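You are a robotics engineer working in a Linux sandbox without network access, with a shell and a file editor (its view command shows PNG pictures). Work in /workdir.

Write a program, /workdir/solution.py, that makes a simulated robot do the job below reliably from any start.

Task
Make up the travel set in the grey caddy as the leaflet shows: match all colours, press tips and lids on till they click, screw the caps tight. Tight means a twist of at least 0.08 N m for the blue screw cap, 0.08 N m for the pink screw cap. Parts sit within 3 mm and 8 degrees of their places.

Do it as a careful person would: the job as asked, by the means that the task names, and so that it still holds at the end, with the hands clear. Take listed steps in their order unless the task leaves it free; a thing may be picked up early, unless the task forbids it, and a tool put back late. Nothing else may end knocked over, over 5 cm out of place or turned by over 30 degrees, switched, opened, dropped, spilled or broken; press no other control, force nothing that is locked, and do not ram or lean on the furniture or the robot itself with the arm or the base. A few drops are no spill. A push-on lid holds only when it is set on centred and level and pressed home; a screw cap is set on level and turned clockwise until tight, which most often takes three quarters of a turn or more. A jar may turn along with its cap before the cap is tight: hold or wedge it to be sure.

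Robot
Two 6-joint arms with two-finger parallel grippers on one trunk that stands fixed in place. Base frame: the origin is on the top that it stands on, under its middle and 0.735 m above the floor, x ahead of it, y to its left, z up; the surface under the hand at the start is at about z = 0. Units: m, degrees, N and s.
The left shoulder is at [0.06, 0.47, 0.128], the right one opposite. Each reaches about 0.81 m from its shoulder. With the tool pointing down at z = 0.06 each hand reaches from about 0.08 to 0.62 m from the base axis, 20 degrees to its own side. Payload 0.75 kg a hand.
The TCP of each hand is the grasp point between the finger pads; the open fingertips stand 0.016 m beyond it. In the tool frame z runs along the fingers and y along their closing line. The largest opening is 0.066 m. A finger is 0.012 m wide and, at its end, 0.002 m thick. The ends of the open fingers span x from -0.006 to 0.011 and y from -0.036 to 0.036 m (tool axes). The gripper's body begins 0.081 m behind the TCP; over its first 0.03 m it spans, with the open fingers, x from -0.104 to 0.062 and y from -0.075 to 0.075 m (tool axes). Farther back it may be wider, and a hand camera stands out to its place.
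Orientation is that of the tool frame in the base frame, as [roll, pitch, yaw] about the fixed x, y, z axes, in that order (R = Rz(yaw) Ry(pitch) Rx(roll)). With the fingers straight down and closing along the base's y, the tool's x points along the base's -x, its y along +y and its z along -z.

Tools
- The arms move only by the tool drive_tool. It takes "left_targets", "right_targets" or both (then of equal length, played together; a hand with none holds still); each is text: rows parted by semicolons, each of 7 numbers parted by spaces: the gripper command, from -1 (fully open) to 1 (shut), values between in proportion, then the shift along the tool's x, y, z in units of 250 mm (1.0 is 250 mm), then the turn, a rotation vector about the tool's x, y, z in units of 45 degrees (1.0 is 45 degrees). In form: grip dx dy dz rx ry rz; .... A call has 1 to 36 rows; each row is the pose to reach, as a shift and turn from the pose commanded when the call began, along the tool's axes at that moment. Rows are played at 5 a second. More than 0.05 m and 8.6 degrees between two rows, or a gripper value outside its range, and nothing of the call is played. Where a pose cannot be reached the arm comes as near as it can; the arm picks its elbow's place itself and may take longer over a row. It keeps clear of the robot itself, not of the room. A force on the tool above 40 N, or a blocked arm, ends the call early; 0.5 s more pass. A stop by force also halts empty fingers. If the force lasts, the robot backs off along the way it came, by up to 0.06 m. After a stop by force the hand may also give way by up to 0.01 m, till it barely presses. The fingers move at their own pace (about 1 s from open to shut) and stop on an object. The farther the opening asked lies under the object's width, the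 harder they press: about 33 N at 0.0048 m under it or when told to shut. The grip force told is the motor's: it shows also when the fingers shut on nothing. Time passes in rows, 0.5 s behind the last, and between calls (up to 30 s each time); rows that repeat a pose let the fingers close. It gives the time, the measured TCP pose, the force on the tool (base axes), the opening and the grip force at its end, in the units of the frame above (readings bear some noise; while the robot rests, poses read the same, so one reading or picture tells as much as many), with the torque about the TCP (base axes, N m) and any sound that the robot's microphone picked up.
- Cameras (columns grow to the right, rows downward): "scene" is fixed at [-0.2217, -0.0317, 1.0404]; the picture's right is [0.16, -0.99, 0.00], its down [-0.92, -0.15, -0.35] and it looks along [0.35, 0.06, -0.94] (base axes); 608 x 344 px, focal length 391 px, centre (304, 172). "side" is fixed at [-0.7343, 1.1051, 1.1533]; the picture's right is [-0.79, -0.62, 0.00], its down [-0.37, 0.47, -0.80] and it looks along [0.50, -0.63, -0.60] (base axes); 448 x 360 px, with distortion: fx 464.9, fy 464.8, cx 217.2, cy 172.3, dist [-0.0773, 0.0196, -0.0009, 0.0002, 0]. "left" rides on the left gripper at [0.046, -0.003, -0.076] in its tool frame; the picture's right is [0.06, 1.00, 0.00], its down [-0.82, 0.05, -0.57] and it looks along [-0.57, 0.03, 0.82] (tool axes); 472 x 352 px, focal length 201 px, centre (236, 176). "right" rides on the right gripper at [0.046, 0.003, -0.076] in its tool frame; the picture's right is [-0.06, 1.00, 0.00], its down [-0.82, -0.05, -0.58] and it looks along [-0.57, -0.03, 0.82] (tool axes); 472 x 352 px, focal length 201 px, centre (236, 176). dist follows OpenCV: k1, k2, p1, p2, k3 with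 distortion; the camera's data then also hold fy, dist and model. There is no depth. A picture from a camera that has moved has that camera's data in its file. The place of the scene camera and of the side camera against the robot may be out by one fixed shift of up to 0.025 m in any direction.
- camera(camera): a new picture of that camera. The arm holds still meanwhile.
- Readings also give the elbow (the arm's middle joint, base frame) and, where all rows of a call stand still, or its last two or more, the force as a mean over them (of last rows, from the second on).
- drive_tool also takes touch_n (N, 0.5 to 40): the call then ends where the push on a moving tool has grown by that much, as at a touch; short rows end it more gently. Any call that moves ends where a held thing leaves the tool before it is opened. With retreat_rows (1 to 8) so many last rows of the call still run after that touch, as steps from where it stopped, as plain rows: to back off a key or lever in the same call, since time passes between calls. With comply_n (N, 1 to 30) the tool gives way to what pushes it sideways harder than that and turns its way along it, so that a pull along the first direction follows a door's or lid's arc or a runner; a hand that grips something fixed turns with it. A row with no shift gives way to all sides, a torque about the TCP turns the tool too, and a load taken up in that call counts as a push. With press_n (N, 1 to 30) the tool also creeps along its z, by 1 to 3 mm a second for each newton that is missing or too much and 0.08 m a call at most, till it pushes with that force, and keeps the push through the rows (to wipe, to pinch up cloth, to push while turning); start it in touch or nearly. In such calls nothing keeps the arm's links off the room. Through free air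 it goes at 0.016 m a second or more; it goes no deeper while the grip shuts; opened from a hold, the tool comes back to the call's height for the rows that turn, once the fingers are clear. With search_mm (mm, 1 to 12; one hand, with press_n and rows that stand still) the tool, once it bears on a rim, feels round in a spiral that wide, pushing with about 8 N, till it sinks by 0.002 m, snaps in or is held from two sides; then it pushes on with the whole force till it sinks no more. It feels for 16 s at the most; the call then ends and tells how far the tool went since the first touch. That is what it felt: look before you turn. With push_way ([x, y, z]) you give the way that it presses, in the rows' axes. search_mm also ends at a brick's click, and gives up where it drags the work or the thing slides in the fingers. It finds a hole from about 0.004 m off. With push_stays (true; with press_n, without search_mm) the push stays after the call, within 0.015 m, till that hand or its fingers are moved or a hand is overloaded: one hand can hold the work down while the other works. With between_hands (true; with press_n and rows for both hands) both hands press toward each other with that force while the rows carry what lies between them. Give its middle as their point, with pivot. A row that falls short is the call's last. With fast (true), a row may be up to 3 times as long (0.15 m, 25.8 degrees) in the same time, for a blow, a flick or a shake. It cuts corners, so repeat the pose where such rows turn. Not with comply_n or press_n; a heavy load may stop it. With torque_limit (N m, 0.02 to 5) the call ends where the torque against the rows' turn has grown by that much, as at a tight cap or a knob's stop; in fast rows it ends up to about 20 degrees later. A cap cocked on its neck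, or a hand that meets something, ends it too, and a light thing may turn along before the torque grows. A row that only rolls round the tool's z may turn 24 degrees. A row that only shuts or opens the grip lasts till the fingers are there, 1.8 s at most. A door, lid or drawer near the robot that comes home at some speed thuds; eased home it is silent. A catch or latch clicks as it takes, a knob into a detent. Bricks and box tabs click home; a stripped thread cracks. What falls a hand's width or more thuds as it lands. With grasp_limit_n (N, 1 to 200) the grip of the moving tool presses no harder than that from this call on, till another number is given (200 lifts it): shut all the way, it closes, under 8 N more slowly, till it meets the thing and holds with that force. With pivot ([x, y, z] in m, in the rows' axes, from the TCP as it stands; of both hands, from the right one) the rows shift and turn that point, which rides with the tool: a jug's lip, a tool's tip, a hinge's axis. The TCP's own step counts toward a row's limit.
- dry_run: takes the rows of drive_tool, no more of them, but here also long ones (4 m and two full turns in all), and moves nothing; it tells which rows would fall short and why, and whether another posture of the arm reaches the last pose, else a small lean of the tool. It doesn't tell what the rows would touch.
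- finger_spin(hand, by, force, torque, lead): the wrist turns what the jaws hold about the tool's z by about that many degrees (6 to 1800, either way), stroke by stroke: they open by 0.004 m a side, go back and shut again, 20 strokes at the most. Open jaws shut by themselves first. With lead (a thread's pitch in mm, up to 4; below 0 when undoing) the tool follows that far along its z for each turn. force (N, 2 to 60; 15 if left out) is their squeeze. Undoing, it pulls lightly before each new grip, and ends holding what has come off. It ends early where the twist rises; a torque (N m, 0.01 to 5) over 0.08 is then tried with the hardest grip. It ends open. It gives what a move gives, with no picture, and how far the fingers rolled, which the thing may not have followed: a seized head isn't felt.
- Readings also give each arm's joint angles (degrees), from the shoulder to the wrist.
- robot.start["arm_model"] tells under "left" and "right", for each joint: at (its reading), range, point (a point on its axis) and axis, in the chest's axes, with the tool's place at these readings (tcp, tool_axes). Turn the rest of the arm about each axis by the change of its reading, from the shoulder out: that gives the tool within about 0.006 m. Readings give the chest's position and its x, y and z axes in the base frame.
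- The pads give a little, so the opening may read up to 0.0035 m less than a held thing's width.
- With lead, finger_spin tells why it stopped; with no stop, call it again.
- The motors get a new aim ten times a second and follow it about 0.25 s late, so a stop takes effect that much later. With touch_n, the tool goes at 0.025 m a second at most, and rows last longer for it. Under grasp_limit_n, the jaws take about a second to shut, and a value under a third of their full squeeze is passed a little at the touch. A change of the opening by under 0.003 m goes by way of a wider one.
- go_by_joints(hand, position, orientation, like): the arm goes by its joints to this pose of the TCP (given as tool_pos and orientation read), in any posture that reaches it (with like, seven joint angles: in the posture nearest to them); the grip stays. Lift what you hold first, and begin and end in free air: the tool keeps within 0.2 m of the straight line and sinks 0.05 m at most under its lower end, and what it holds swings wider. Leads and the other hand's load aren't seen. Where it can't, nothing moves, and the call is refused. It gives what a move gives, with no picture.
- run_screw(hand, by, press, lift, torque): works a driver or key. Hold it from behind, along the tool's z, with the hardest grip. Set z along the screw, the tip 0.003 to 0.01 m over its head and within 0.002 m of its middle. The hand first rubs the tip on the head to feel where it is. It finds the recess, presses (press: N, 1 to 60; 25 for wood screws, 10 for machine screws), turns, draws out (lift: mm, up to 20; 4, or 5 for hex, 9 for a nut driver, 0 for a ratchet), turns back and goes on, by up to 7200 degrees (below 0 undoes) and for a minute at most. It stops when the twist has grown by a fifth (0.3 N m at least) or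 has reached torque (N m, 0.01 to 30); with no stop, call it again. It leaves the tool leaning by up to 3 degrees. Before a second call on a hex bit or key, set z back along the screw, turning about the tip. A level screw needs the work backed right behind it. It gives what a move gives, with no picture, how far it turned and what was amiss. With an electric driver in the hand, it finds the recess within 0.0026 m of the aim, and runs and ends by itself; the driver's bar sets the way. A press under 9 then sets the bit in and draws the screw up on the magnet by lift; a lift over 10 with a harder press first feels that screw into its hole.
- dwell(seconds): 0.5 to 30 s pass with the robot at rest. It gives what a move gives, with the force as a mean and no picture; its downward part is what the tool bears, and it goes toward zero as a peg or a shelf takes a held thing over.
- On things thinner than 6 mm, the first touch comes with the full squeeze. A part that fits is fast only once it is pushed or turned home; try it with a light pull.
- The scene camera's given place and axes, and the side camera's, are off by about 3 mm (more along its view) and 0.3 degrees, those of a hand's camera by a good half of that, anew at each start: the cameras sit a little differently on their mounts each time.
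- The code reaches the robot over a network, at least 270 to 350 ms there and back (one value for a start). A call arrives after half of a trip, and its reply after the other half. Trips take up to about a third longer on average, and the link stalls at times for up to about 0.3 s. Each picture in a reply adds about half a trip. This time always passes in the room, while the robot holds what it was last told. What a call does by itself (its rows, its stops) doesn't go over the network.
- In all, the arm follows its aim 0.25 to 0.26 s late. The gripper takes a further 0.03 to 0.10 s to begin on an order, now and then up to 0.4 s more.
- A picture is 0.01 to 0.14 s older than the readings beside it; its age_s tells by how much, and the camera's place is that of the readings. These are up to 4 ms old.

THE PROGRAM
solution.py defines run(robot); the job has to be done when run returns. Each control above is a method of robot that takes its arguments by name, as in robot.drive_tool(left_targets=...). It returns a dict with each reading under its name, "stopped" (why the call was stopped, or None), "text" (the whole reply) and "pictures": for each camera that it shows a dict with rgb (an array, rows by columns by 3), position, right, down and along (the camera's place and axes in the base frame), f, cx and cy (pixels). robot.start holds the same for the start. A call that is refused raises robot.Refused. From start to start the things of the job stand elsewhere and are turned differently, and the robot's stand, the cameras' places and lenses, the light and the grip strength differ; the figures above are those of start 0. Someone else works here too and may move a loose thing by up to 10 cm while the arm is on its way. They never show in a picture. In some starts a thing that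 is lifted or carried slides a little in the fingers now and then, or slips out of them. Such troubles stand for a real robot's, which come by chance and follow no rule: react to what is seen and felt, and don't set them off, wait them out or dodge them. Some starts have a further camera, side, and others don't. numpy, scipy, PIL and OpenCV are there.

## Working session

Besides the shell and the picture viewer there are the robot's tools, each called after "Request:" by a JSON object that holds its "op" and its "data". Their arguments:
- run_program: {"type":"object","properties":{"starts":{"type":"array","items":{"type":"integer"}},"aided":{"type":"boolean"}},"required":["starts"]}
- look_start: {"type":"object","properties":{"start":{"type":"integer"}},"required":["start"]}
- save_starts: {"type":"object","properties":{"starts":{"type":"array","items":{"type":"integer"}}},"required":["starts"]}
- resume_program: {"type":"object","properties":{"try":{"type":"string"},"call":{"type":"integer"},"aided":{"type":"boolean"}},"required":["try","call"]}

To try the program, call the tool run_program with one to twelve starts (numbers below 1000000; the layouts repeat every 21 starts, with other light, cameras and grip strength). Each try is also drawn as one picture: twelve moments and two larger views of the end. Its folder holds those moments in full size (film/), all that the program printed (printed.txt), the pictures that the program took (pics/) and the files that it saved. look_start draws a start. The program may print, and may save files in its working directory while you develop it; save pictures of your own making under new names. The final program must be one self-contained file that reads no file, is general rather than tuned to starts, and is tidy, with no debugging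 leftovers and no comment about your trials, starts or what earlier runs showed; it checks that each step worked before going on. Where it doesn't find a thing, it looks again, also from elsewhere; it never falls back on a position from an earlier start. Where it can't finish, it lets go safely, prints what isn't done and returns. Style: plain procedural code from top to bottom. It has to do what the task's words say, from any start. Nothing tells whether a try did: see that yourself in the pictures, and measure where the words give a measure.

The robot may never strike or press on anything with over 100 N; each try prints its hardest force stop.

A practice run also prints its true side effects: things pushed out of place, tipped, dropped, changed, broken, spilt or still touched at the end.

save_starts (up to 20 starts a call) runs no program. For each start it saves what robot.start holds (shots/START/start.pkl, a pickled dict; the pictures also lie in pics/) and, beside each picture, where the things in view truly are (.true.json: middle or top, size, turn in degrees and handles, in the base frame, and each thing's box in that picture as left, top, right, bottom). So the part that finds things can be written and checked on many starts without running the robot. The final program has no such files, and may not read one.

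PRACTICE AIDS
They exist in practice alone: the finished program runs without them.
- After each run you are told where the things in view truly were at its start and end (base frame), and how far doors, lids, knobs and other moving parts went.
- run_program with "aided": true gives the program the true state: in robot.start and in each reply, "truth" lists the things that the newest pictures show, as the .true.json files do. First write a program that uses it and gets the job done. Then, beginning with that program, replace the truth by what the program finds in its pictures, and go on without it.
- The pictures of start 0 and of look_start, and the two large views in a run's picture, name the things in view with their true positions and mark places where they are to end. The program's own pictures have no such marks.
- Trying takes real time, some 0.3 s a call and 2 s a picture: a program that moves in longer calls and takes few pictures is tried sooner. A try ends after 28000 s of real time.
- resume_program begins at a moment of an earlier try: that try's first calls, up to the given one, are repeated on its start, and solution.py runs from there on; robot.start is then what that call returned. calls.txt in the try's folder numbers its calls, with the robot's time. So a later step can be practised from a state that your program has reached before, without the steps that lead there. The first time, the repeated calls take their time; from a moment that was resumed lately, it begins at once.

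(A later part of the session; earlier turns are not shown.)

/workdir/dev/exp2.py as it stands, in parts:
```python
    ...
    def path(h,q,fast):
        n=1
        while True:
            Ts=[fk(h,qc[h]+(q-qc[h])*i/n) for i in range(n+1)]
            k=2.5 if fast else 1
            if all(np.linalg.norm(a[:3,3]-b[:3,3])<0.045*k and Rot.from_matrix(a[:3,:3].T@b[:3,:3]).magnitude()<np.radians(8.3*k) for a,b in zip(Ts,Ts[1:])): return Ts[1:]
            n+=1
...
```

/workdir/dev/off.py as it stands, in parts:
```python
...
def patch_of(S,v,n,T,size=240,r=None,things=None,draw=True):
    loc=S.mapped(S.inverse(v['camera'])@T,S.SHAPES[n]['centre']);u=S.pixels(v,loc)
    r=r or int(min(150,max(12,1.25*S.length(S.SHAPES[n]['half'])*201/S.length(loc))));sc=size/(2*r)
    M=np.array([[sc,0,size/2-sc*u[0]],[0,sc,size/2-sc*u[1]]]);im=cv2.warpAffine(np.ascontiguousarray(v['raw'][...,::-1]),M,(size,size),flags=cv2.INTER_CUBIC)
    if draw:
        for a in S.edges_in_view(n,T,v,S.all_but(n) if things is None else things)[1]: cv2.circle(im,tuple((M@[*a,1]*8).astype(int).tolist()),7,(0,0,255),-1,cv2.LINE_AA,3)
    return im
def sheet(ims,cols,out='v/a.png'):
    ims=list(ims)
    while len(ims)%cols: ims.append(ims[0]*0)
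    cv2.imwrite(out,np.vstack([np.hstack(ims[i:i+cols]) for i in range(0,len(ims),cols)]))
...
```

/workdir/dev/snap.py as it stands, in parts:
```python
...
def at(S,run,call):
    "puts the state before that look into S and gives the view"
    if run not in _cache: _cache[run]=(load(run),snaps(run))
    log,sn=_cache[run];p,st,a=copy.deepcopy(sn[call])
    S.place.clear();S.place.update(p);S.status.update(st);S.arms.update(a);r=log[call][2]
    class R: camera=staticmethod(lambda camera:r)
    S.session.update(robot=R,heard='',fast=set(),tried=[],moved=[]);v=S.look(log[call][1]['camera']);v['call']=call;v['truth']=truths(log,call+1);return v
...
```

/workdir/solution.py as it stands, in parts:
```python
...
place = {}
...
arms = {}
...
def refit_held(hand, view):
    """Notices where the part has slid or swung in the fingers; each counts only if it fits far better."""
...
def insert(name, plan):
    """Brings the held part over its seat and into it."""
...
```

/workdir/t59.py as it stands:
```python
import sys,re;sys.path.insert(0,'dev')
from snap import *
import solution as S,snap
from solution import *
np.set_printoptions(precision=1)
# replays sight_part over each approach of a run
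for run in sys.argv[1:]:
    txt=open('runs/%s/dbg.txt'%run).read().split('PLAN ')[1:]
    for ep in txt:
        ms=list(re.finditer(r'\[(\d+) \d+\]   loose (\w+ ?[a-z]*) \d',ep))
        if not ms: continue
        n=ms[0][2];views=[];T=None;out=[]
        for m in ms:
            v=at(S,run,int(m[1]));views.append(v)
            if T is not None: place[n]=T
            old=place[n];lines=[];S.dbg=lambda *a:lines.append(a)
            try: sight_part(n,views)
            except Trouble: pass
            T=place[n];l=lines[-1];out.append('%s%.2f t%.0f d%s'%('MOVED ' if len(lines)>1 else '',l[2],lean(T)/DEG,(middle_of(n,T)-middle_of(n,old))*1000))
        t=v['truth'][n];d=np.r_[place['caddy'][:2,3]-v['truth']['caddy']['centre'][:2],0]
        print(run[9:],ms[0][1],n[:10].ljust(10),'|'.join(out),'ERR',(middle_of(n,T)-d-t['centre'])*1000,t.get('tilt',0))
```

View /workdir/v/a.png

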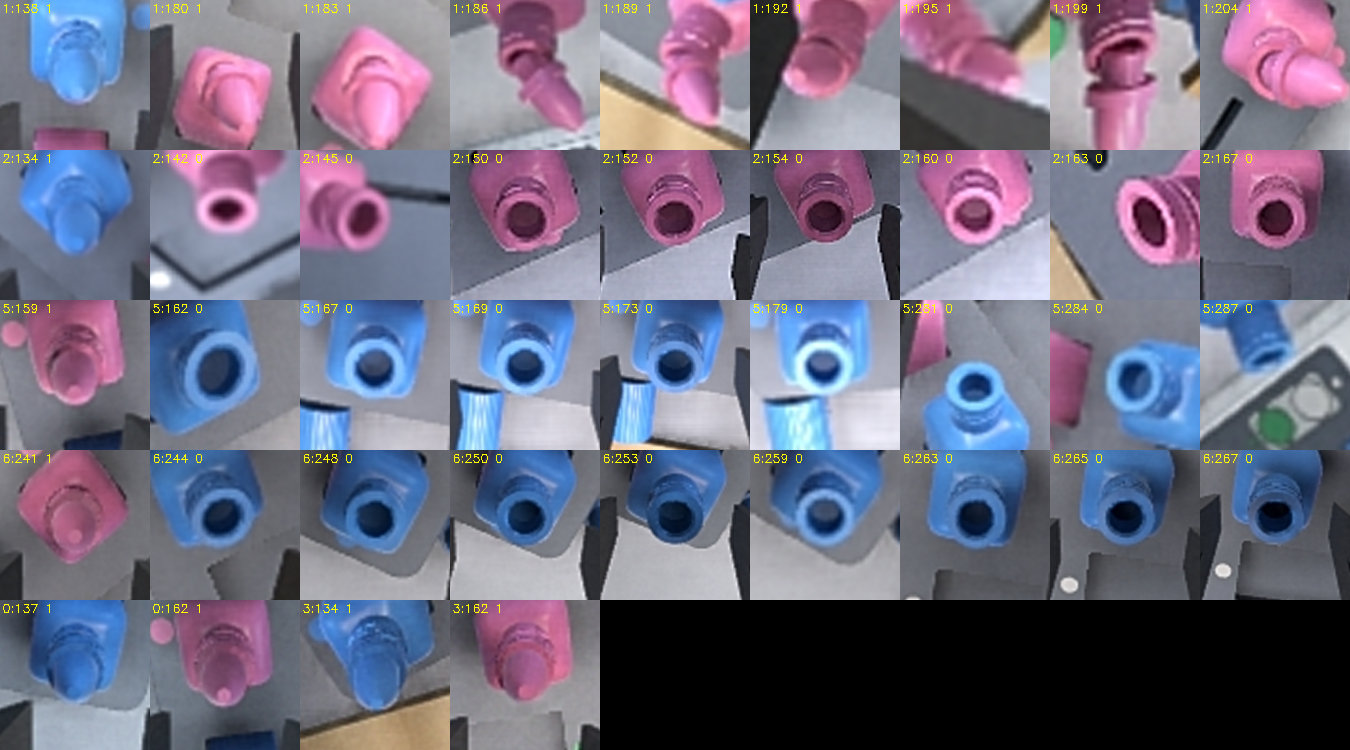

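```bash
cd /workdir && grep -v "caddy False\|  host\|review" runs/020_start1/dbg.txt | awk '/PLAN pink tip/{p=1} p' | head -52 | cut -c1-170; cat t53.py; python t53.py 020_start1 020_start5 020_start6 020_start2 | cut -c1-200 | head -60
```

```text
[138 208] PLAN pink tip cost=0.72 hand=left slant=-0.21 spin=1.31 opening=0.03 release=0.02 turn=2.09 (0 15.50 3 11) from [52.4 332.1 13.4] 0.02
[142 214]   loose pink tip 0.73 32.74 [-0.2 0.0 -0.7 -0.0 0.0 0.0] tilt 0.01
[144 216]   loose pink tip 0.76 74.18 [0.0 -0.0 -0.7 0.0 0.0 -0.0] tilt 0.05
[145 218]     trim [-0.8 -0.2 0.5] [-0.6 0.0 0.0]
[146 218]   loose pink tip 0.77 123.30 [-0.0 0.1 0.9 0.1 -0.0 -0.0] tilt 0.11
[147 220]   gripped 12.90
[147 220] TROUBLE pink tip the fingers have missed the pink tip
[149 223] ==  pink tip lost
[152 226]   hunt pink tip [52.9 331.9 12.0] ([53.7 331.5 11.5] 0.81 0.99 21.15 1)
[155 230]   hunt pink tip [52.9 331.9 12.0] ([53.7 331.1 13.8] 0.82 0.96 49.51 2)
[155 230]   TRUTH pink tip loose in caddy [-370.0 -90.0] (0.00 0.02) yaw 229.00 tilt 0
[155 230] ==  pink tip loose
[155 230] PLAN pink tip cost=1.53 hand=left slant=-0.42 spin=2.62 opening=0.03 release=0.02 turn=-2.36 (0 15.50 3 11) from [53.7 331.1 13.8] 0.02
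[159 237]   loose pink tip 0.81 33.81 [-0.3 0.3 -1.4 -0.0 0.0 0.0] tilt 0.00
[161 239]   loose pink tip 0.90 73.20 [-0.0 -0.0 0.3 0.0 -0.0 -0.0] tilt 0.00
[162 241]     trim [-0.9 1.0 1.1] [-0.1 -0.1 -0.1]
[163 242]     trim [-0.4 0.5 -0.6] [0.1 -0.1 0.1]
[164 242]   loose pink tip 0.84 112.22 [-0.1 0.0 -0.0 0.0 0.0 0.0] tilt 0.02
[165 244]   gripped 9.20
[165 244]   hold [0.3 0.0 0.9 0.0 0.1 -0.1]
[167 246]   held pink tip 0.36 14.31 [0.1 0.1 -0.0 -0.0 0.0 0.0]
[167 246]   SLID 0.76 33.53 [-0.2 0.2 9.5 -0.0 -18.9 -0.1]
[169 250]   held pink tip 0.49 21.61 [0.1 -0.0 0.0 -0.0 -0.0 -0.0]
[169 250]   way [0.2 -1.0 0.0] [0.2 -1.0 -0.0]
[171 253]   held pink tip 0.52 23.07 [-0.0 0.1 -0.0 0.0 -0.0 0.0]
[171 253]     trim [-1.0 -0.6 -2.8] [0.3 0.4 -0.1]
[172 255]     trim [-0.4 -0.5 -0.3] [0.1 0.0 0.1]
[172 255]   hover [-2.0 0.5 4.3 0.0 12.9 -0.1]
[173 256]   dip [-2.5 5.2 -5.6 1.6 13.3 -0.0] 2.70
[174 258]   slide [0.8 3.6 -5.6 1.2 13.7 0.6] 0.20
[175 260]   straight [1.1 3.9 -8.2 1.7 -0.0 -0.1] 0.80
[176 262]   sink [0.2 2.3 -8.0 1.0 -0.0 -0.3] 0.70
[180 267]   in seat pink tip 0.34 14.34 free 14.08 [-0.2 0.4 -0.7 -4.9 -2.5 -0.1] [-0.1 0.2 0.2 -0.2 -0.2 -0.0]
[180 267]   TRUTH pink tip lost in caddy [-6.0 29.0] (0.07 0.10) yaw -89.00 tilt 46
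[180 267] ==  pink tip lost
[183 270]   in seat pink tip 0.27 8.92 free 13.03 [-1.3 1.7 1.1 7.0 10.0 0.3] [0.5 0.3 1.3 -0.1 0.5 -0.0]
[183 270]   hunt pink tip [166.4 -37.9 40.1] ([182.6 -37.0 40.0] 0.29 0.42 4.62 1)
[186 274]   in seat pink tip 0.29 8.85 free 12.95 [-0.3 0.3 -1.4 -6.4 -2.5 -0.0] [0.0 0.2 -1.9 -0.1 0.0 0.0]
[186 274]   hunt pink tip [166.4 -37.9 40.1] ([270.8 -82.1 7.1] 0.32 0.51 8.82 2)
[189 278]   in seat pink tip 0.24 7.91 free 12.25 [4.9 1.3 -0.6 -2.8 3.5 1.0] [-0.1 -0.0 3.8 0.0 -0.0 0.0]
[189 278]   hunt pink tip [166.4 -37.9 40.1] None
[192 282]   in seat pink tip 0.23 7.15 free 8.81 [1.3 0.1 -1.3 -4.5 5.8 -0.1] [0.1 -0.1 -1.6 0.0 0.1 0.0]
[192 282]   hunt pink tip [180.0 -85.0 0.0] None
[195 286]   in seat pink tip 0.32 1.65 free 3.39 [0.7 -0.7 0.7 -1.6 -0.1 -0.1] [0.0 -0.0 2.7 0.0 0.0 0.0]
[195 286]   hunt pink tip [180.0 85.0 0.0] None
[199 295]   in seat pink tip 0.49 17.38 free 20.67 [-0.4 -0.5 -0.0 -6.3 2.1 -0.5] [-0.2 0.1 -1.2 -0.4 -0.3 0.0]
[199 295]   TRUTH pink tip started in caddy [-6.0 29.0] (0.07 0.10) yaw -89.00 tilt 46
[199 295] ==  pink tip started
[204 308]   in seat pink tip 0.33 16.08 free 18.68 [-0.5 0.1 0.5 1.0 -6.4 0.0] [-0.0 0.4 1.0 -0.2 -0.1 -0.0]
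[204 308] TROUBLE pink tip the pink tip is not where it was
[204 308] ==  pink tip lost
[207 311]   in seat pink tip 0.40 12.65 free 13.94 [-0.3 0.0 -0.3 -2.3 -3.7 -0.0] [-0.3 0.1 -1.4 -0.2 -0.2 -0.0]
import sys;sys.path.insert(0,'dev')
from snap import *
import solution as S,snap
S.dbg=lambda *a:0
# believed and true middle of the held part, in the tool frame
for run in sys.argv[1:]:
    last=None;L=looks(run);log=snap._cache[run][0]
    for i,c in enumerate(L[14:-1],14):
        sn=snap._cache[run][1][c];h=log[c][1]['camera'];n=sn[2][h]['part']
        if not n: last=None;continue
        v=at(S,run,c);now={short(t['name']):t for t in log[c][2].get('truth') or []}
        if n not in now: continue
        t=now[n];cad=v['truth']['caddy'];d=np.r_[S.place['caddy'][:2,3]-cad['centre'][:2],0]
        p=S.mapped(S.inverse(v['tool']),np.array(t['centre'])+d)*1000
        b=S.mapped(S.arms[h]['hold'],S.SHAPES[n]['centre'])*1000
        s='%s %d %s true %s believed %s tilt %s / %.0f'%(run[4:],c,n,p.round(1),b.round(1),t.get('tilt',0),S.lean(S.place[n])/S.DEG)
        if last is None or np.abs(p-last[0]).max()>2 or np.abs(b-last[1]).max()>2: print(s if last is None else '      '+s)
        last=p,b
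start1 60 blue bottle true [ 3.2  0.  12.7] believed [ 1.5  0.  14.2] tilt 0 / 0
start1 91 pink bottle true [ 1.5 -0.9 14.7] believed [ 2.4 -0.  14.9] tilt 0 / 0
start1 121 blue tip true [ 0.2 -0.2 19.3] believed [ 2.3 -0.  19.4] tilt 4 / 1
      start1 123 blue tip true [ 2.6 -1.9 20.5] believed [ 2.3 -0.2 19.4] tilt 14 / 12
start1 167 pink tip true [ 1.6 -1.7 17.9] believed [ 1.4  0.  17.1] tilt 0 / 0
      start1 169 pink tip true [ 0.7  0.3 17.1] believed [-0.8  0.2 25.9] tilt 23 / 13
start1 306 blue cap true [ 3.7 -1.2 10.9] believed [ 2.9  0.  12.1] tilt 0 / 0
      start1 308 blue cap true [ 3.6  0.9 10.8] believed [ 2.8  0.  12. ] tilt 4 / 4
start1 396 case true [-12.3 -12.5  16.6] believed [ -9.4 -12.6  16.7] tilt 14 / 14
      start1 398 case true [-12.8 -11.7  16.3] believed [-12.3 -12.3  16.6] tilt 8 / 7
start1 426 green lid true [ 3.9  0.7 10.3] believed [ 2.3 -0.  11.1] tilt 1 / 0
start1 472 white lid true [ 2.2 -1.9 13.9] believed [ 1.6  0.  13.4] tilt 0 / 0
      start1 474 white lid true [ 2.9  0.1 13. ] believed [ 0.5 -0.2 16.9] tilt 6 / 6
start1 503 mirror true [ 2.4 -1.2 11.9] believed [ 2.8 -0.  12.1] tilt 0 / 0
start1 536 applicator true [ 1.8 -0.9 14.3] believed [ 1.7  0.  14.5] tilt 1 / 0
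start1 583 pink tip true [ 6.1  0.1 12.2] believed [ 6. -0. 13.] tilt 104 / 104
start1 603 pink tip true [ 8.8  0.4 16.5] believed [ 8.   0.  13.8] tilt 105 / 104
      start1 605 pink tip true [ 8.1  0.2 14.4] believed [ 8.3  0.  13.8] tilt 14 / 13
start1 627 pink cap true [ 2.2 -0.8 12.7] believed [ 1.3 -0.  13.3] tilt 0 / 0
start5 59 blue bottle true [ 4.8 -0.2 13.3] believed [ 4.1  0.  12.6] tilt 0 / 0
start5 87 pink bottle true [-0.3  0.6 12. ] believed [ 0.9  0.  11.6] tilt 0 / 0
start5 131 pink tip true [ 2.2  0.1 17.8] believed [ 2.2  0.  17.3] tilt 1 / 3
start5 194 blue tip true [ 7.9  1.1 12.6] believed [ 7.   0.  13.1] tilt 105 / 104
start5 217 blue tip true [-3.1 -1.2  9.4] believed [-0.8  0.  11. ] tilt 95 / 104
      start5 219 blue tip true [-3.1  0.6  9.2] believed [-4.4  0.1 11.8] tilt 95 / 104
start5 239 blue tip true [ 6.5 -1.7 13.5] believed [ 6.8 -0.  14.2] tilt 105 / 104
      start5 241 blue tip true [ 7.2  0.8 15.3] believed [ 7.7  0.1 14.2] tilt 14 / 13
start5 265 blue tip true [-2.4  1.6 14. ] believed [-2.2 -0.  16.1] tilt 105 / 105
      start5 267 blue tip true [-2.7 -1.1 15.9] believed [-3.2  0.2 16. ] tilt 12 / 13
start5 298 blue cap true [-1.2  1.  12.4] believed [ 0.3 -0.  12.3] tilt 90 / 90
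start5 318 blue tip true [ 8.7 -0.2 13. ] believed [ 5.  -0.  12.8] tilt 106 / 104
      start5 320 blue tip true [ 7.5  0.5 13.5] believed [ 8.1  0.2 11.9] tilt 15 / 13
start5 346 blue cap true [ 6.5 -1.1 12.5] believed [ 6.2 -0.  13. ] tilt 90 / 90
start5 414 pink cap true [ 2.   0.7 13.6] believed [ 2.  -0.  14.8] tilt 1 / 1
start5 502 blue cap true [ 0.2  1.6 12. ] believed [ 0.1  0.  12.2] tilt 90 / 90
      start5 545 blue cap true [-0.2  0.9  9.9] believed [ 0.7  0.1 12.2] tilt 81 / 90
start5 563 blue cap true [ 5.6 -1.1 11.4] believed [ 5.5 -0.  11.1] tilt 90 / 90
start5 586 blue cap true [-4.5  1.5  7.4] believed [-3.5 -0.   9. ] tilt 90 / 90
      start5 600 blue cap true [-2.7  0.1  6.6] believed [-4.1  0.1  8.9] tilt 174 / 6
      start5 607 blue cap true [4.8 0.9 3. ] believed [-1.6  0.1  4. ] tilt 132 / 7
start5 633 blue cap true [ 7.7 -1.3  9. ] believed [8.3 0.  8.5] tilt 91 / 90
start5 657 blue cap true [-1.5  0.9 10.3] believed [-1.5 -0.  10.6] tilt 90 / 90
start5 743 case true [12.6 13.8 23.7] believed [13.2 12.7 23.4] tilt 13 / 13
start5 775 case true [-11.9  -8.5  13.5] believed [-13.2  -9.   14.4] tilt 0 / 1
      start5 777 case true [-14.5  -8.7  15.3] believed [-12.7  -8.8  14.4] tilt 7 / 7
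      start5 780 case true [-12.4  -9.1  15.3] believed [-13.   -8.9  14.4] tilt 7 / 7
start5 800 green lid true [ 1.9 -0.5 12.6] believed [ 1.5  0.  11.6] tilt 0 / 0
start5 826 white lid true [ 2.9  0.9 11.8] believed [ 3.2  0.  12.3] tilt 1 / 1
start5 856 mirror true [ 3.6  1.  10.1] believed [ 3.4 -0.  11.4] tilt 0 / 0
start5 887 applicator true [ 5.5 -1.2 14.8] believed [ 4.4  0.  15.8] tilt 0 / 0
start6 60 blue bottle true [ 6.1  0.6 11.9] believed [ 6.6 -0.  12.1] tilt 90 / 90
start6 83 pink bottle true [ 1.2  0.3 10.7] believed [ 2.5 -0.  10.4] tilt 90 / 90
start6 104 pink bottle true [ 4.4 -2.3 11.6] believed [ 5.4  0.  12.1] tilt 90 / 90
      start6 106 pink bottle true [ 5.4 -0.1 11.5] believed [ 5.1 -0.1 12. ] tilt 9 / 9
start6 134 blue bottle true [ 8.5  0.5 10.6] believed [ 8.1  0.  10.8] tilt 90 / 90
      start6 136 blue bottle true [ 7.2 -1.5 10.5] believed [ 8.  -0.2 10.7] tilt 90 / 91
start6 155 blue bottle true [ 5.1 -1.3 11.5] believed [ 6.2 -0.  12.3] tilt 90 / 90
start6 194 blue tip true [ 1.9  1.  16.4] believed [ 2.6  0.  17. ] tilt 2 / 0
      start6 199 blue tip true [ 2.1  0.3 15.7] believed [ 6.  -0.3  8.7] tilt 7 / 0
start6 223 pink tip true [ 5.5 -0.4 14.9] believed [ 3.2 -0.  15.4] tilt 0 / 0
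```

```bash
cd /workdir && cat > t63.py <<'E'
import sys,re;sys.path.insert(0,'dev')
from snap import *
import solution as S
from solution import *
S.dbg=lambda *a:0
# t63.py run:call ... : the held part, before and after refit_held
ims=[]
for a in sys.argv[1:]:
    run,c=a.split(':');v=at(S,run,int(c));n=arms[v['hand']]['part'];T=v['tool']@arms[v['hand']]['anchor']
    ims.append(patch_of(S,v,n,T,230,draw=0));cv2.putText(ims[-1],a[-7:],(4,16),0,0.5,(0,255,255),2)
    ims.append(patch_of(S,v,n,T,230));refit_held(v['hand'],v);ims.append(patch_of(S,v,n,place[n],230))
sheet(ims,6)
E
grep -n "SLID" runs/020_start*/dbg.txt runs/019_start*/dbg.txt | cut -c6-120; python t63.py 020_start1:167 020_start6:199 020_start5:270 020_start5:318 020_start5:217 020_start1:474 020_start5:135 020_start1:398
```

```text
020_start1/dbg.txt:138:[167 246]   SLID 0.76 33.53 [-0.2 0.2 9.5 -0.0 -18.9 -0.1]
020_start1/dbg.txt:465:[396 600]   SLID 0.68 95.71 [-2.5 0.0 -0.1 -0.1 -0.1 -1.4]
020_start1/dbg.txt:542:[472 713]   SLID 0.78 37.50 [-1.1 -0.2 3.5 -0.0 0.0 -0.0]
020_start2/dbg.txt:54:[88 140]   SLID 0.76 92.56 [-0.3 -0.6 -0.4 -1.3 0.1 1.0]
020_start2/dbg.txt:506:[439 681]   SLID 0.61 47.30 [-2.5 -0.2 2.1 -0.0 -0.1 0.2]
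020_start5/dbg.txt:215:[217 352]   SLID 0.57 31.27 [-3.7 0.2 0.9 -0.0 0.0 0.9]
020_start5/dbg.txt:259:[270 432]   SLID 0.62 32.80 [-3.0 0.6 4.9 -0.0 0.0 0.0]
020_start5/dbg.txt:320:[318 501]   SLID 0.74 48.58 [3.0 0.2 -0.9 -0.0 0.1 0.4]
020_start5/dbg.txt:589:[545 850]   SLID 0.96 74.40 [1.0 0.1 -1.5 -0.0 -8.0 -1.0]
020_start5/dbg.txt:635:[600 932]   SLID 0.76 61.50 [1.8 0.1 -5.0 0.0 -0.1 -0.6]
020_start5/dbg.txt:646:[607 942]   SLID 0.59 48.00 [4.3 -0.3 4.3 0.0 -0.0 3.3]
020_start5/dbg.txt:681:[633 977]   SLID 0.72 78.71 [0.4 -0.0 0.3 -0.0 2.8 0.3]
020_start5/dbg.txt:683:[635 982]   SLID 0.74 81.17 [0.1 0.2 0.2 0.0 2.8 -0.6]
020_start6/dbg.txt:157:[196 311]   SLID 0.70 39.62 [4.1 -0.3 -8.3 -0.0 -6.7 -0.1]
020_start6/dbg.txt:202:[227 360]   SLID 0.50 25.11 [-4.1 -0.5 6.4 0.0 -9.6 -0.0]
019_start0/dbg.txt:421:[367 547]   SLID
019_start0/dbg.txt:564:[496 721]   SLID
019_start0/dbg.txt:569:[501 727]   SLID
019_start0/dbg.txt:680:[607 881]   SLID
019_start1/dbg.txt:317:[276 412]   SLID
019_start1/dbg.txt:419:[380 559]   SLID
019_start1/dbg.txt:493:[448 657]   SLID
019_start2/dbg.txt:139:[120 193]   SLID
019_start2/dbg.txt:501:[438 683]   SLID
019_start2/dbg.txt:617:[553 845]   SLID
019_start2/dbg.txt:619:[555 848]   SLID
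019_start2/dbg.txt:672:[606 918]   SLID
019_start3/dbg.txt:83:[62 106]   SLID
019_start3/dbg.txt:115:[92 146]   SLID
```

View /workdir/v/a.png

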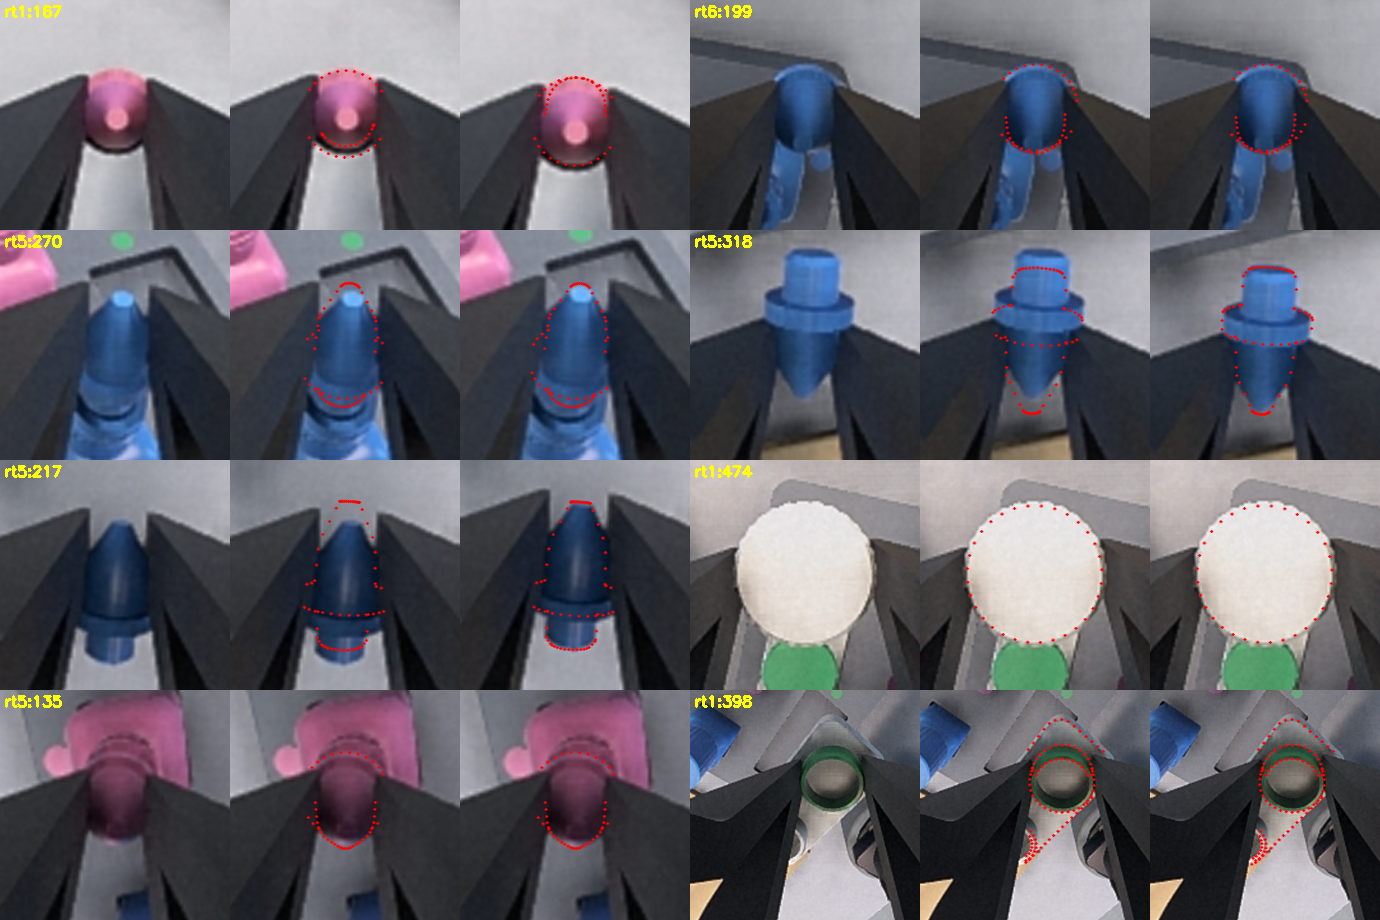

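```bash
cd /workdir && grep -n "   > \|TROUBLE\|PLAN\|REFUSED" runs/020_start6/dbg.txt | grep -v "snap" | head -24 | cut -c1-260; echo; grep -n -A9 "PLAN white lid" runs/020_start1/dbg.txt | cut -c1-230 | head -34
```

```text
13:[48 70] PLAN blue bottle cost=2.10 hand=left slant=1.05 spin=4.71 opening=0.04 release=0.04 turn=-3.14 (0 38 7 26) from [42.5 237.6 21.6] 89.77
27:[62 104] TROUBLE blue bottle the caddy does not show
34:[72 120] PLAN pink bottle cost=8.02 hand=left slant=-1.47 spin=1.57 opening=0.04 release=0.04 turn=1.57 stop=[334.7 398.8 13.0 90.0] (0 34 4 26) from [-34.0 334.6 13.0] 90.70
52:[92 152] PLAN pink bottle cost=2.06 hand=left slant=0.84 spin=4.71 opening=0.04 release=0.04 turn=0.00 (0 38 7 26) from [360.0 420.6 12.4] 90.01
82:[120 196] PLAN blue bottle cost=4.71 hand=left slant=1.68 spin=4.71 opening=0.04 release=0.04 turn=-4.71 stop=[334.7 398.8 13.0 90.0] (0 38 7 26) from [43.3 236.9 21.0] 89.80
101:[143 231] PLAN blue bottle cost=2.07 hand=left slant=0.84 spin=4.71 opening=0.04 release=0.04 turn=0.00 (0 38 7 26) from [360.1 418.6 12.3] 90.22
144:[182 290] PLAN blue tip cost=0.03 hand=left slant=0.00 spin=2.36 opening=0.03 release=0.02 turn=0.26 (0 15.50 3 11) from [165.4 168.4 12.6] 0.03
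160:[196 311] TROUBLE blue tip the blue tip cannot go in as it is held
163:[202 322]    > drive_tool stops so far: 1, the hardest at 49 N | stopped in row 3 (left hand): the force on the tool passed its limit at 49 N (the readings are from after the stop); the commanded pose is now the measured one
165:[203 324]    > drive_tool stops so far: 1, the hardest at 49 N
166:[204 325]    > go_by_joints stops so far: 1, the hardest at 49 N
167:[205 326]    > drive_tool stops so far: 1, the hardest at 49 N
170:[207 329]    > drive_tool stops so far: 1, the hardest at 49 N
171:[208 331]    > drive_tool stops so far: 1, the hardest at 49 N
172:[209 332]    > drive_tool stops so far: 2, the hardest at 49 N | stopped in row 3 (left hand): the force on the tool passed its limit at 48 N (the readings are from after the stop); the commanded pose is now the measured one
174:[210 334]    > drive_tool stops so far: 2, the hardest at 49 N
175:[211 336]    > drive_tool stops so far: 2, the hardest at 49 N
177:[211 336] PLAN pink tip cost=0.03 hand=left slant=0.00 spin=2.36 opening=0.03 release=0.02 turn=1.57 (0 15.50 3 11) from [280.7 301.5 11.9] 0.12
178:[212 338]    > go_by_joints stops so far: 2, the hardest at 49 N
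179:[213 341]    > drive_tool stops so far: 2, the hardest at 49 N
183:[215 344]    > drive_tool stops so far: 2, the hardest at 49 N
185:[217 346]    > drive_tool stops so far: 2, the hardest at 49 N
187:[219 348]    > drive_tool stops so far: 2, the hardest at 49 N
190:[221 350]    > drive_tool stops so far: 2, the hardest at 49 N

518:[442 669] PLAN white lid cost=4.02 hand=right slant=-0.42 spin=0.52 opening=0.05 release=0.04 turn=-0.26 (0 6.50 4 29) from [-4.9 -349.8 6.5] 0.05
519-[445 677]   review white lid 1.00 57.71 [0.4 0.4 -0.4]
520-[447 679]   loose white lid 0.87 49.12 [0.2 -0.1 -0.6 0.2 0.1 -0.0] tilt 0.03
521-[449 681]   loose white lid 0.75 89.75 [-0.6 -1.2 2.1 -6.7 4.1 -0.0] tilt 7.90
522-[450 683]     trim [-0.3 -1.1 -0.7] [0.0 -0.2 0.2]
523-[451 683]   loose white lid 0.76 130.54 [0.2 -0.3 -0.2 -1.9 -0.0 0.1] tilt 9.57
524-[451 683] TROUBLE white lid the fingers do not get round the white lid
525-[452 686] ==  white lid loose
526:[452 686] PLAN white lid cost=5.44 hand=right slant=0.42 spin=3.14 opening=0.05 release=0.04 turn=0.00 (0 6.50 4 29) from [-4.2 -350.1 7.3] 9.57
527-[454 690]   review white lid 0.70 41.36 [-0.3 0.5 -1.3]
528-[456 692]   loose white lid 0.84 67.48 [1.5 2.1 1.6 8.1 -3.7 -0.0] tilt 0.19
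529-[458 694]   loose white lid 0.72 116.76 [-0.2 -0.3 -0.2 -0.1 0.1 -0.0] tilt 0.27
530-[459 696]    > drive_tool right hand out of reach, approached as far as the arm can: row 1 (row 1: the arm would meet the robot's body; short by 0.012 m and 1.0 degrees)
531-[459 696] TROUBLE white lid the right arm was stopped: out of reach
532-[460 698] ==  white lid loose
533:[460 698] PLAN white lid cost=6.34 hand=right slant=-0.42 spin=1.05 opening=0.05 release=0.04 turn=-0.79 (0 6.50 4 29) from [-3.6 -348.8 7.4] 0.27
534-[463 703]   review white lid 1.00 47.98 [-0.8 -0.6 -1.8]
535-[465 705]   loose white lid 0.87 50.92 [0.6 0.2 2.4 2.5 -4.1 0.0] tilt 4.54
536-[467 707]   loose white lid 0.82 83.20 [-0.7 -0.5 -0.2 -2.3 3.9 -0.0] tilt 0.01
537-[468 709]     trim [0.6 -0.1 0.1] [-0.1 0.0 -0.0]
538-[469 709]   loose white lid 0.73 106.70 [-0.1 0.1 -1.4 0.0 -0.0 0.0] tilt 0.02
539-[470 711]   gripped 28.10
540-[470 711]   hold [-0.6 0.0 0.7 0.0 -0.1 -0.1]
541-[472 713]   held white lid 0.44 21.00 [-0.0 0.3 0.0 -0.0 0.0 -0.0]
542-[472 713]   SLID 0.78 37.50 [-1.1 -0.2 3.5 -0.0 0.0 -0.0]
```

```bash
cd /workdir && sed -n 145,176p runs/020_start6/dbg.txt | cut -c1-150; cat t51.py; python t51.py 020_start6 197 211 | cut -c1-200; grep -A8 "case: \|TROUBLE case" runs/020_start[256]/dbg.txt | head -0; grep -h -B9 "TROUBLE case" runs/020_start[256]/dbg.txt | grep -v "stops so" | cut -c1-190
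```

```text
[184 295]   caddy False 0.95 154.67 [0.0 0.1 -0.1 0.0 -0.1 -0.1]
[184 295]   review blue tip 0.67 24.98 [0.0 0.1 -1.0]
[184 295]   review applicator 0.00 0.00 [0.0 0.0 0.0]
[186 297]   loose blue tip 0.84 41.76 [-0.1 -0.7 -1.7 0.1 0.1 -0.0] tilt 0.00
[188 300]   loose blue tip 0.83 88.51 [-0.0 0.2 0.8 0.0 -0.0 0.0] tilt 0.03
[189 302]     trim [-1.1 1.1 0.2] [0.1 0.2 -0.2]
[190 303]     trim [0.1 -0.2 -0.5] [-0.2 -0.0 0.3]
[191 303]   loose blue tip 0.83 138.43 [0.1 0.1 0.5 -0.0 0.0 -0.0] tilt 0.02
[192 305]   gripped 9.50
[192 305]   hold [0.1 0.0 0.5 0.0 -0.1 -0.4]
[194 307]   held blue tip 0.56 27.10 [-0.0 -0.1 -0.0 -0.0 0.1 -0.0]
[196 311]   held blue tip 0.49 23.26 [0.1 0.1 -0.0 0.0 0.1 -0.0]
[196 311]   SLID 0.70 39.62 [4.1 -0.3 -8.3 -0.0 -6.7 -0.1]
[196 311]   caddy False 0.95 166.26 [-0.2 -0.8 -0.0 -0.2 -0.1 0.1]
[196 311]   host blue bottle 0.82 59.97 [0.2 -0.0 0.0 0.3 0.4 -0.3]
[196 311] TROUBLE blue tip the blue tip cannot go in as it is held
[199 317]   held blue tip 0.53 30.49 [0.1 -0.2 0.0 0.0 -0.0 -0.0]
[199 317]   review applicator 0.00 0.00 [0.0 0.0 0.0]
[202 322]    > drive_tool stops so far: 1, the hardest at 49 N | stopped in row 3 (left hand): the force on the tool passed its limit at 49 N (the rea
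[202 322]   while putting back: the left arm was stopped: stopped in row 3 (left hand): the force on the tool passed its limit at 49 N (the readings a
[203 324]    > drive_tool stops so far: 1, the hardest at 49 N
[204 325]    > go_by_joints stops so far: 1, the hardest at 49 N
[205 326]    > drive_tool stops so far: 1, the hardest at 49 N
[206 326]   held blue tip 0.48 27.97 [0.0 -0.2 0.0 0.0 -0.0 -0.0]
[206 326]   review applicator 0.00 0.00 [0.0 0.0 0.0]
[207 329]    > drive_tool stops so far: 1, the hardest at 49 N
[208 331]    > drive_tool stops so far: 1, the hardest at 49 N
[209 332]    > drive_tool stops so far: 2, the hardest at 49 N | stopped in row 3 (left hand): the force on the tool passed its limit at 48 N (the rea
[209 332]   while putting back: the left arm was stopped: stopped in row 3 (left hand): the force on the tool passed its limit at 48 N (the readings a
[210 334]    > drive_tool stops so far: 2, the hardest at 49 N
[211 336]    > drive_tool stops so far: 2, the hardest at 49 N
[211 336] ==  pink tip loose
import sys;sys.path.insert(0,'dev')
from snap import *
import solution as S
# t51.py run first last : readings and gaps per call
run=sys.argv[1];a,b=map(int,sys.argv[2:4]);L=looks(run);log=_cache[run][0] if 0 else None
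import snap;log=snap._cache[run][0]
for c in range(a,b+1):
    v=at(S,run,max(x for x in L if x<=c));name,kw,r=log[c]
    if name=='camera': continue
    h='left' if 'left_targets' in kw or kw.get('hand')=='left' else 'right';S.note(r);arm=S.arms[h];q=arm['q']
    g={n:round(S.clearance(h,q,arm['width'],{n:T},None,0.03)[0]*1000,1) for n,T in S.place.items()};g['self']=round(S.self_clearance(h,q,arm['width'],S.arms[S.other_hand(h)]['q'])[0]*1000,1)
    print(c,h,'q',q/S.DEG,'tool',S.tool_pose(h)[:3,3]*1000,'F',r[h+'_ft_force'],'w',arm['width'],{n:float(x) for n,x in g.items() if x<12})
197 left q [ 75.2   11.17  89.62  -3.88  90.92 136.71] tool [162.56 121.47 160.46] F [0.3, 0.4, -1.5] w 0.0095 {'blue tip': -0.0}
198 left q [ 73.16   2.46 107.6   -5.1   75.42  -7.98] tool [167.72 160.24 124.29] F [1.1, -3.8, -0.4] w 0.0095 {'blue tip': -0.0}
200 left q [ 73.22   9.74 115.55  -5.05  60.07  -7.47] tool [166.88 159.64  42.25] F [-0.1, -1.0, 1.3] w 0.0095 {'caddy': 4.9, 'blue bottle': 4.3, 'blue tip': -2.4}
201 left q [ 73.2   10.94 116.13  -4.98  58.29  -7.99] tool [166.88 159.12  32.39] F [-3.2, 5.9, 25.4] w 0.0095 {'caddy': -0.3, 'blue bottle': -0.5, 'blue tip': -2.4}
202 left q [ 73.22  10.57 116.62  -5.    57.56  -7.82] tool [166.76 159.25  32.34] F [-0.2, 1.1, 0.4] w 0.0095 {'caddy': -0.2, 'blue bottle': -0.1, 'blue tip': -2.4}
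203 left q [ 73.23  10.56 116.62  -5.    57.57  -7.81] tool [166.66 159.25  32.44] F [-1.3, 0.4, 0.0] w 0.0095 {'caddy': -0.2, 'blue bottle': -0.0, 'blue tip': -2.4}
204 left q [ 73.18  10.57 116.61  -4.88  57.59  -7.93] tool [166.65 159.22  32.45] F [-0.6, 1.7, 0.7] w 0.0095 {'caddy': -0.2, 'blue bottle': -0.0, 'blue tip': -2.4}
205 left q [ 73.15   2.52 107.6   -4.64  75.06  -9.07] tool [166.66 158.58 123.76] F [0.2, 1.4, -2.0] w 0.0095 {'blue tip': -2.4}
207 left q [ 73.26   9.36 115.73  -5.09  59.65  -7.69] tool [167.05 158.76  43.59] F [0.4, 0.4, 1.6] w 0.0095 {'caddy': 4.6, 'blue bottle': 4.1, 'blue tip': -2.6}
208 left q [ 73.08  10.42 116.35  -4.87  57.77  -8.35] tool [167.55 158.1   34.33] F [-2.5, 7.2, 25.3] w 0.0095 {'caddy': 0.4, 'blue bottle': -0.2, 'blue tip': -2.6}
209 left q [ 73.07  10.19 116.64  -4.9   57.31  -8.11] tool [167.71 158.12  34.39] F [0.6, 1.0, 5.8] w 0.0095 {'caddy': 0.4, 'blue bottle': -0.0, 'blue tip': -2.6}
210 left q [ 72.81  10.25 116.55  -5.04  57.43  -8.11] tool [169.57 158.62  34.48] F [0.3, 0.2, 0.5] w 0.0213 {'caddy': 0.4, 'blue bottle': 1.1, 'blue tip': 3.1}
211 left q [ 72.83   6.04 113.99  -4.88  64.55  -8.59] tool [168.31 161.21  71.54] F [-0.1, -0.1, -1.5] w 0.0217 {'blue tip': 3.3}
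[328 518]   review case 0.95 218.46 [0.4 0.3 -2.3]
[328 518]   review mirror 0.00 0.00 [0.0 0.0 0.0]
[330 520]   loose case 0.94 242.40 [0.0 -0.1 0.6 0.0 -0.2 0.2] tilt 0.18
[332 522]   loose case 0.91 474.64 [-0.1 -0.1 -0.2 0.1 0.0 0.1] tilt 0.27
[333 524]     trim [-0.0 0.8 0.9] [0.2 -0.4 -0.0]
[334 526]     trim [-0.2 -1.1 -1.1] [-0.3 0.1 0.3]
[335 527]     trim [-0.1 0.4 1.2] [0.2 0.2 -0.3]
[336 527]   loose case 0.82 645.47 [-0.1 0.0 0.2 -0.0 0.1 -0.0] tilt 0.28
[337 529]   gripped 30.40
[337 529] TROUBLE case the fingers have missed the case
--
[349 549]   loose case 0.87 235.60 [0.2 0.4 0.4 -0.3 -0.8 -0.0] tilt 0.27
[351 551]   loose case 0.81 441.46 [-0.1 -0.2 0.1 0.0 0.2 0.0] tilt 0.45
[352 553]     trim [-0.2 0.1 1.2] [0.2 0.0 -0.1]
[353 553]   loose case 0.80 658.39 [-0.0 -0.0 0.1 -0.0 0.1 0.0] tilt 0.58
[354 556]   gripped 22.50
[354 556]   hold [0.1 0.1 -1.6 0.0 0.4 0.2]
[356 557]   held case 0.68 173.72 [0.3 -0.1 0.1 0.1 0.1 -1.3]
[358 562]   held case 0.71 181.08 [0.2 -0.0 -0.1 -0.0 0.0 -1.2]
[358 562]   caddy False 0.52 92.92 [0.7 0.5 -0.0 -0.1 0.3 -0.1]
[358 562] TROUBLE case the caddy does not show
--
[752 1172] ==  case loose
[752 1172] PLAN case cost=0.13 hand=right slant=0.21 spin=0.52 opening=0.04 release=0.03 turn=0.00 (18 13 3 24) from [336.5 -361.3 7.1] 0.56
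[754 1175]   review case 0.93 239.53 [0.1 0.3 -1.3]
[756 1177]   loose case 0.88 242.68 [-0.5 0.0 0.3 -0.4 -0.5 0.0] tilt 0.47
[758 1179]   loose case 0.84 460.02 [0.1 0.1 -0.1 0.2 0.1 -0.0] tilt 0.72
[759 1181]     trim [-0.3 -0.8 -0.9] [0.1 0.1 -0.6]
[760 1182]     trim [-0.6 -0.6 -0.8] [-0.1 -0.1 0.4]
[761 1184]     trim [-1.0 0.2 -1.1] [-0.0 0.1 0.2]
[763 1185]   loose case 0.68 559.09 [0.1 -0.0 0.3 -0.1 -0.3 -0.1] tilt 0.50
[763 1185] TROUBLE case the fingers do not get round the case
--
[406 640] CHECKPOINT blue cap call 406
[406 640] ==  case loose
[406 640] PLAN case cost=1.15 hand=right slant=0.42 spin=2.62 opening=0.04 release=0.03 turn=0.00 (18 13 3 24) from [124.9 -305.5 14.1] 7.53
[410 649]   review case 0.96 219.34 [-0.8 0.5 -1.8]
[412 652]   loose case 0.03 5.74 [0.2 -3.3 0.4 2.6 0.4 2.0] tilt 9.92
[412 652] TROUBLE case the case is not where it was
--
[423 669]   loose case 0.86 224.33 [-0.0 -0.5 -0.2 0.1 -0.2 0.3] tilt 0.39
[425 671]   loose case 0.81 424.78 [-0.1 -0.0 -0.1 -0.2 0.2 0.0] tilt 0.62
[426 673]     trim [-0.2 0.3 0.6] [-0.0 -0.1 0.2]
[427 673]   loose case 0.76 597.74 [-0.1 -0.0 -0.0 -0.2 0.2 0.0] tilt 0.88
[428 675]   gripped 31.10
[428 675] TROUBLE case the fingers have missed the case
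```

```bash
cd /workdir && export OMP_NUM_THREADS=1 OPENBLAS_NUM_THREADS=1; (python t59.py 019_start0 019_start3 020_start1 020_start2 > /tmp/a1.txt 2>&1 & python t59.py 019_start1 020_start5 020_start6 > /tmp/a2.txt 2>&1; wait); cat /tmp/a1.txt /tmp/a2.txt | python -c "
import sys,re,collections
d=collections.defaultdict(list)
for l in sys.stdin:
    m=re.match(r'(\d) (\d+) (.{10}).*ERR \[(.*)\] (\d+)',l)
    if m:
        e=list(map(float,m[4].split()));d[m[3].strip().split()[-1][:4]+('L' if int(m[5])>45 else '')].append('%s:%.1f'%(m[1],e[2]))
for k,v in d.items(): print(k,' '.join(v))
"
```

```text
bott 0:-0.3 0:-0.0 3:0.0 3:-0.2 1:-1.0 1:-0.1 2:-0.6 2:-0.9 1:-0.8 1:-0.4 5:0.3 5:0.1
tip 0:-0.9 0:1.5 3:-0.0 3:0.3 1:0.8 1:0.5 1:0.2 2:1.3 2:-0.3 1:-1.0 1:0.5 1:-0.3 1:0.8 1:-0.4 1:1.1 1:-0.1 1:1.0 1:-0.0 1:0.6 5:1.2 6:-0.8 6:-0.0
cap 0:-0.7 0:-1.3 3:-0.9 3:-1.0 1:-1.6 1:-1.2 2:-1.4 1:-1.6 5:-1.8 6:-0.8
case 0:-0.8 3:-1.3 3:-1.3 1:0.7 2:-0.9 2:-0.9 2:-0.9 1:-0.1 1:0.1 1:-0.2 5:-0.7 5:-2.7 5:-2.0 6:3.3 6:-0.5 6:0.1
lid 0:-0.2 0:0.7 3:-1.0 3:0.5 1:-0.9 1:1.3 1:1.4 1:0.3 2:-0.3 2:-0.1 1:-1.2 1:-0.1 1:-1.4 5:0.7 5:0.1 6:-0.2 6:-0.4
mirr 0:0.0 0:10.9 3:0.0 3:0.0 1:0.0 2:0.0 1:0.0 5:0.0 6:0.0
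appl 0:-0.5 0:0.7 3:-1.3 1:-0.8 2:-2.2 1:-1.5 1:0.4 5:-0.8 6:-1.7
tipL 1:-0.1 1:2.1 5:0.6 5:-0.6 5:-0.1 5:0.6 5:-0.5 5:-0.4
capL 5:0.2 5:-0.9 5:-0.4 5:0.7 5:-1.1 5:0.4 5:0.0
bottL 6:0.5 6:-0.0 6:0.3 6:-0.0 6:0.1
```

```bash
cd /workdir && sed -n 1,55p dev/off.py; cat t37.py | head -20; cat t39.py
```

```text
import pickle,glob,sys,time,cv2,numpy as np
np.set_printoptions(precision=2,suppress=True,linewidth=190)
def load(run):
    run=run if run.startswith('runs') else 'runs/'+run
    log,ref=pickle.load(open(run+'/log.pkl','rb'))
    files=sorted(f for f in glob.glob(run+'/pics/*.png') if not f.split('/')[-1].startswith('000'))
    k=0
    for name,kw,r in log[1:]:
        if name=='camera':
            r['pictures'][kw['camera']]['rgb']=cv2.imread(files[k])[...,::-1].copy();r['file']=files[k];k+=1
    return log
NAMES={'travel caddy':'caddy','flat lens case':'case','pocket mirror':'mirror','lens applicator':'applicator','travel set leaflet':'leaflet','first travel set parts board':'left board','second travel set parts board':'right board'}
def short(n): return NAMES.get(n) or n.split()[0]+' '+n.split()[-1]
def truths(log,upto=None):
    d={}
    for e in log[:upto]:
        for t in e[2].get('truth') or []: d[short(t['name'])]=t
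    return d
class Start:
    def __init__(s,log): s.start=log[0][2]
def views_of(S,log,upto=None):
    "S = the solution module"
    S.begin(Start(log));V=[]
    for i,(name,kw,r) in enumerate(log[:upto]):
        if name=='camera':
            class R: camera=staticmethod(lambda camera:r)
            S.session['robot']=R;v=S.look(kw['camera']);v['call']=i;V.append(v)
        elif name not in('start','dry_run'): S.note(r)
    return V
import os
def calibrated(S,run,upto=None,n=14):
    "views with the calibration of the first n pictures (cached)"
    log=load(run);V=views_of(S,log,upto);f='v/cal_%s.pkl'%run.replace('runs/','')
    for h in S.HANDS: S.learn_mount(h,V[:n])
    for v in V[n:]: v['q']=S.joints_in_picture(v)
    if not os.path.exists(f):
        S.balance_colours(V[:n]);sg=S.sight_caddy(V[:n]);c=S.calibrate(sg);sg=S.sight_caddy(V[:n],[c]);c=S.calibrate(sg);print(run,'miss',np.array([x['miss'] for x in sg]))
        pickle.dump((c,{h:{k:S.arms[h][k] for k in('error','flex','base','mount','balance')} for h in S.HANDS}),open(f,'wb'))
    c,a=pickle.load(open(f,'rb'))
    for h in a: S.arms[h].update(a[h])
    S.place['caddy']=c
    return log,[S.prepare(v) for v in V]
def true_frame(S,t,tr):
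    "truth pose (upright) in the calibrated frame, through the caddy"
    c=tr['caddy'];W=S.place['caddy']@S.inverse(S.shift(*c['centre'][:2],0)@S.turn(2,c['yaw']*S.DEG))
    W=S.shift(*(S.place['caddy'][:2,3]-c['centre'][:2]),0)
    return W@S.shift(*t['centre'][:2],t['foot_top_z'][0])@S.turn(2,t['yaw']*S.DEG)
def overlay(S,v,names,scale=3,box=None,things=None,frames=None):
    im=cv2.resize(v['raw'][...,::-1],None,fx=scale,fy=scale,interpolation=cv2.INTER_CUBIC)
    for n in names:
        T=(frames or {}).get(n,S.place.get(n))
        if T is None: continue
        p,at,nn,mx,sz=S.edges_in_view(n,T,v,S.all_but(n) if things is None else things)
        for a in at: cv2.circle(im,(int((a[0]+0.5)*scale),int((a[1]+0.5)*scale)),1,(0,0,255),-1)
    return im
import sys;sys.path.insert(0,'dev')
from off import *
RUNS=['006_start0','009_start1','015_start2','006_start3','006_start4','006_start5','018_start6','006_start7','006_start8','006_start9','007_start10']+['018_start%d'%k for k in(11,12,13,14,15,16)]+['007_start17','018_start18','018_start19']
if __name__=='__main__':
  import solution as S
  for run in RUNS:
    log,V=calibrated(S,run);tr=truths(log,V[13]['call']+1)
    if run==RUNS[0]: print(tr['case'])
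    print(run,len(V),[(n,t['tilt']) for n,t in tr.items() if t.get('tilt',0)>1.5],'missing',[n for n in S.SEATS if n not in tr])
from t37 import *
import solution as S,os
np.set_printoptions(precision=1)
if not os.environ.get('V'): S.dbg=lambda *a:0
for k in map(int,sys.argv[1:]):
    run=RUNS[k];log,V=calibrated(S,run);V=V[:14];tr=truths(log,V[13]['call']+1);d=S.place['caddy'][:2,3]-tr['caddy']['centre'][:2]
    t0=time.time();S.locate_fixtures(V);t1=time.time();out=[]
    for n in('leaflet','left board','right board','mirror','applicator'):
        t=tr[n];T=S.place[n];F=T@S.inverse(S.LEAFLET_PANEL) if n=='leaflet' else T
        e=(F[:3,3]-np.r_[d+t['centre'][:2],t['foot_top_z'][0]])*1000;y=(S.heading(F)/S.DEG-t['yaw']+180)%360-180
        if n=='applicator':y=0
        if np.abs(e).max()>8 or abs(y)>2.5 or os.environ.get('V'): out.append('   !! %s %s %.1f'%(n,e,y))
    for n in S.LOOSE:
        f=S.locate(n,V);t=tr.get(n)
        if not f: out.append('   !! %s none'%n);continue
        S.place[n]=T=f['pose'];s='%s views %d filled %.2f share %.2f count %.0f'%(n,f['views'],f['filled'],f['share'],f['count'])
        if not t: out.append('   ?? '+s+str(S.middle_of(n,T)));continue
        e=(S.middle_of(n,T)-np.r_[d,0]-t['centre'])*1000;tl=S.lean(T)/S.DEG;y=0
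        if n=='case' or 'bottle' in n and tl<20: y=(S.heading(T)/S.DEG-t['yaw']+180)%360-180
        if 'bottle' in n: y=(y+45)%90-45
        bad=np.abs(e).max()>6.5 or abs(tl-t.get('tilt',0))>6 or abs(y)>6
        if bad or f['filled']<0.45 or f['share']<0.6 or os.environ.get('V'): out.append('   %s %s err %s tilt %.0f/%.0f yaw %.0f'%('!!' if bad else '  ',s,e,tl,t.get('tilt',0),y))
    print(k,run,'%.1fs %.1fs'%(t1-t0,time.time()-t1));print('\n'.join(out))
    pickle.dump(dict(S.place),open('v/place_%d.pkl'%k,'wb'))
```

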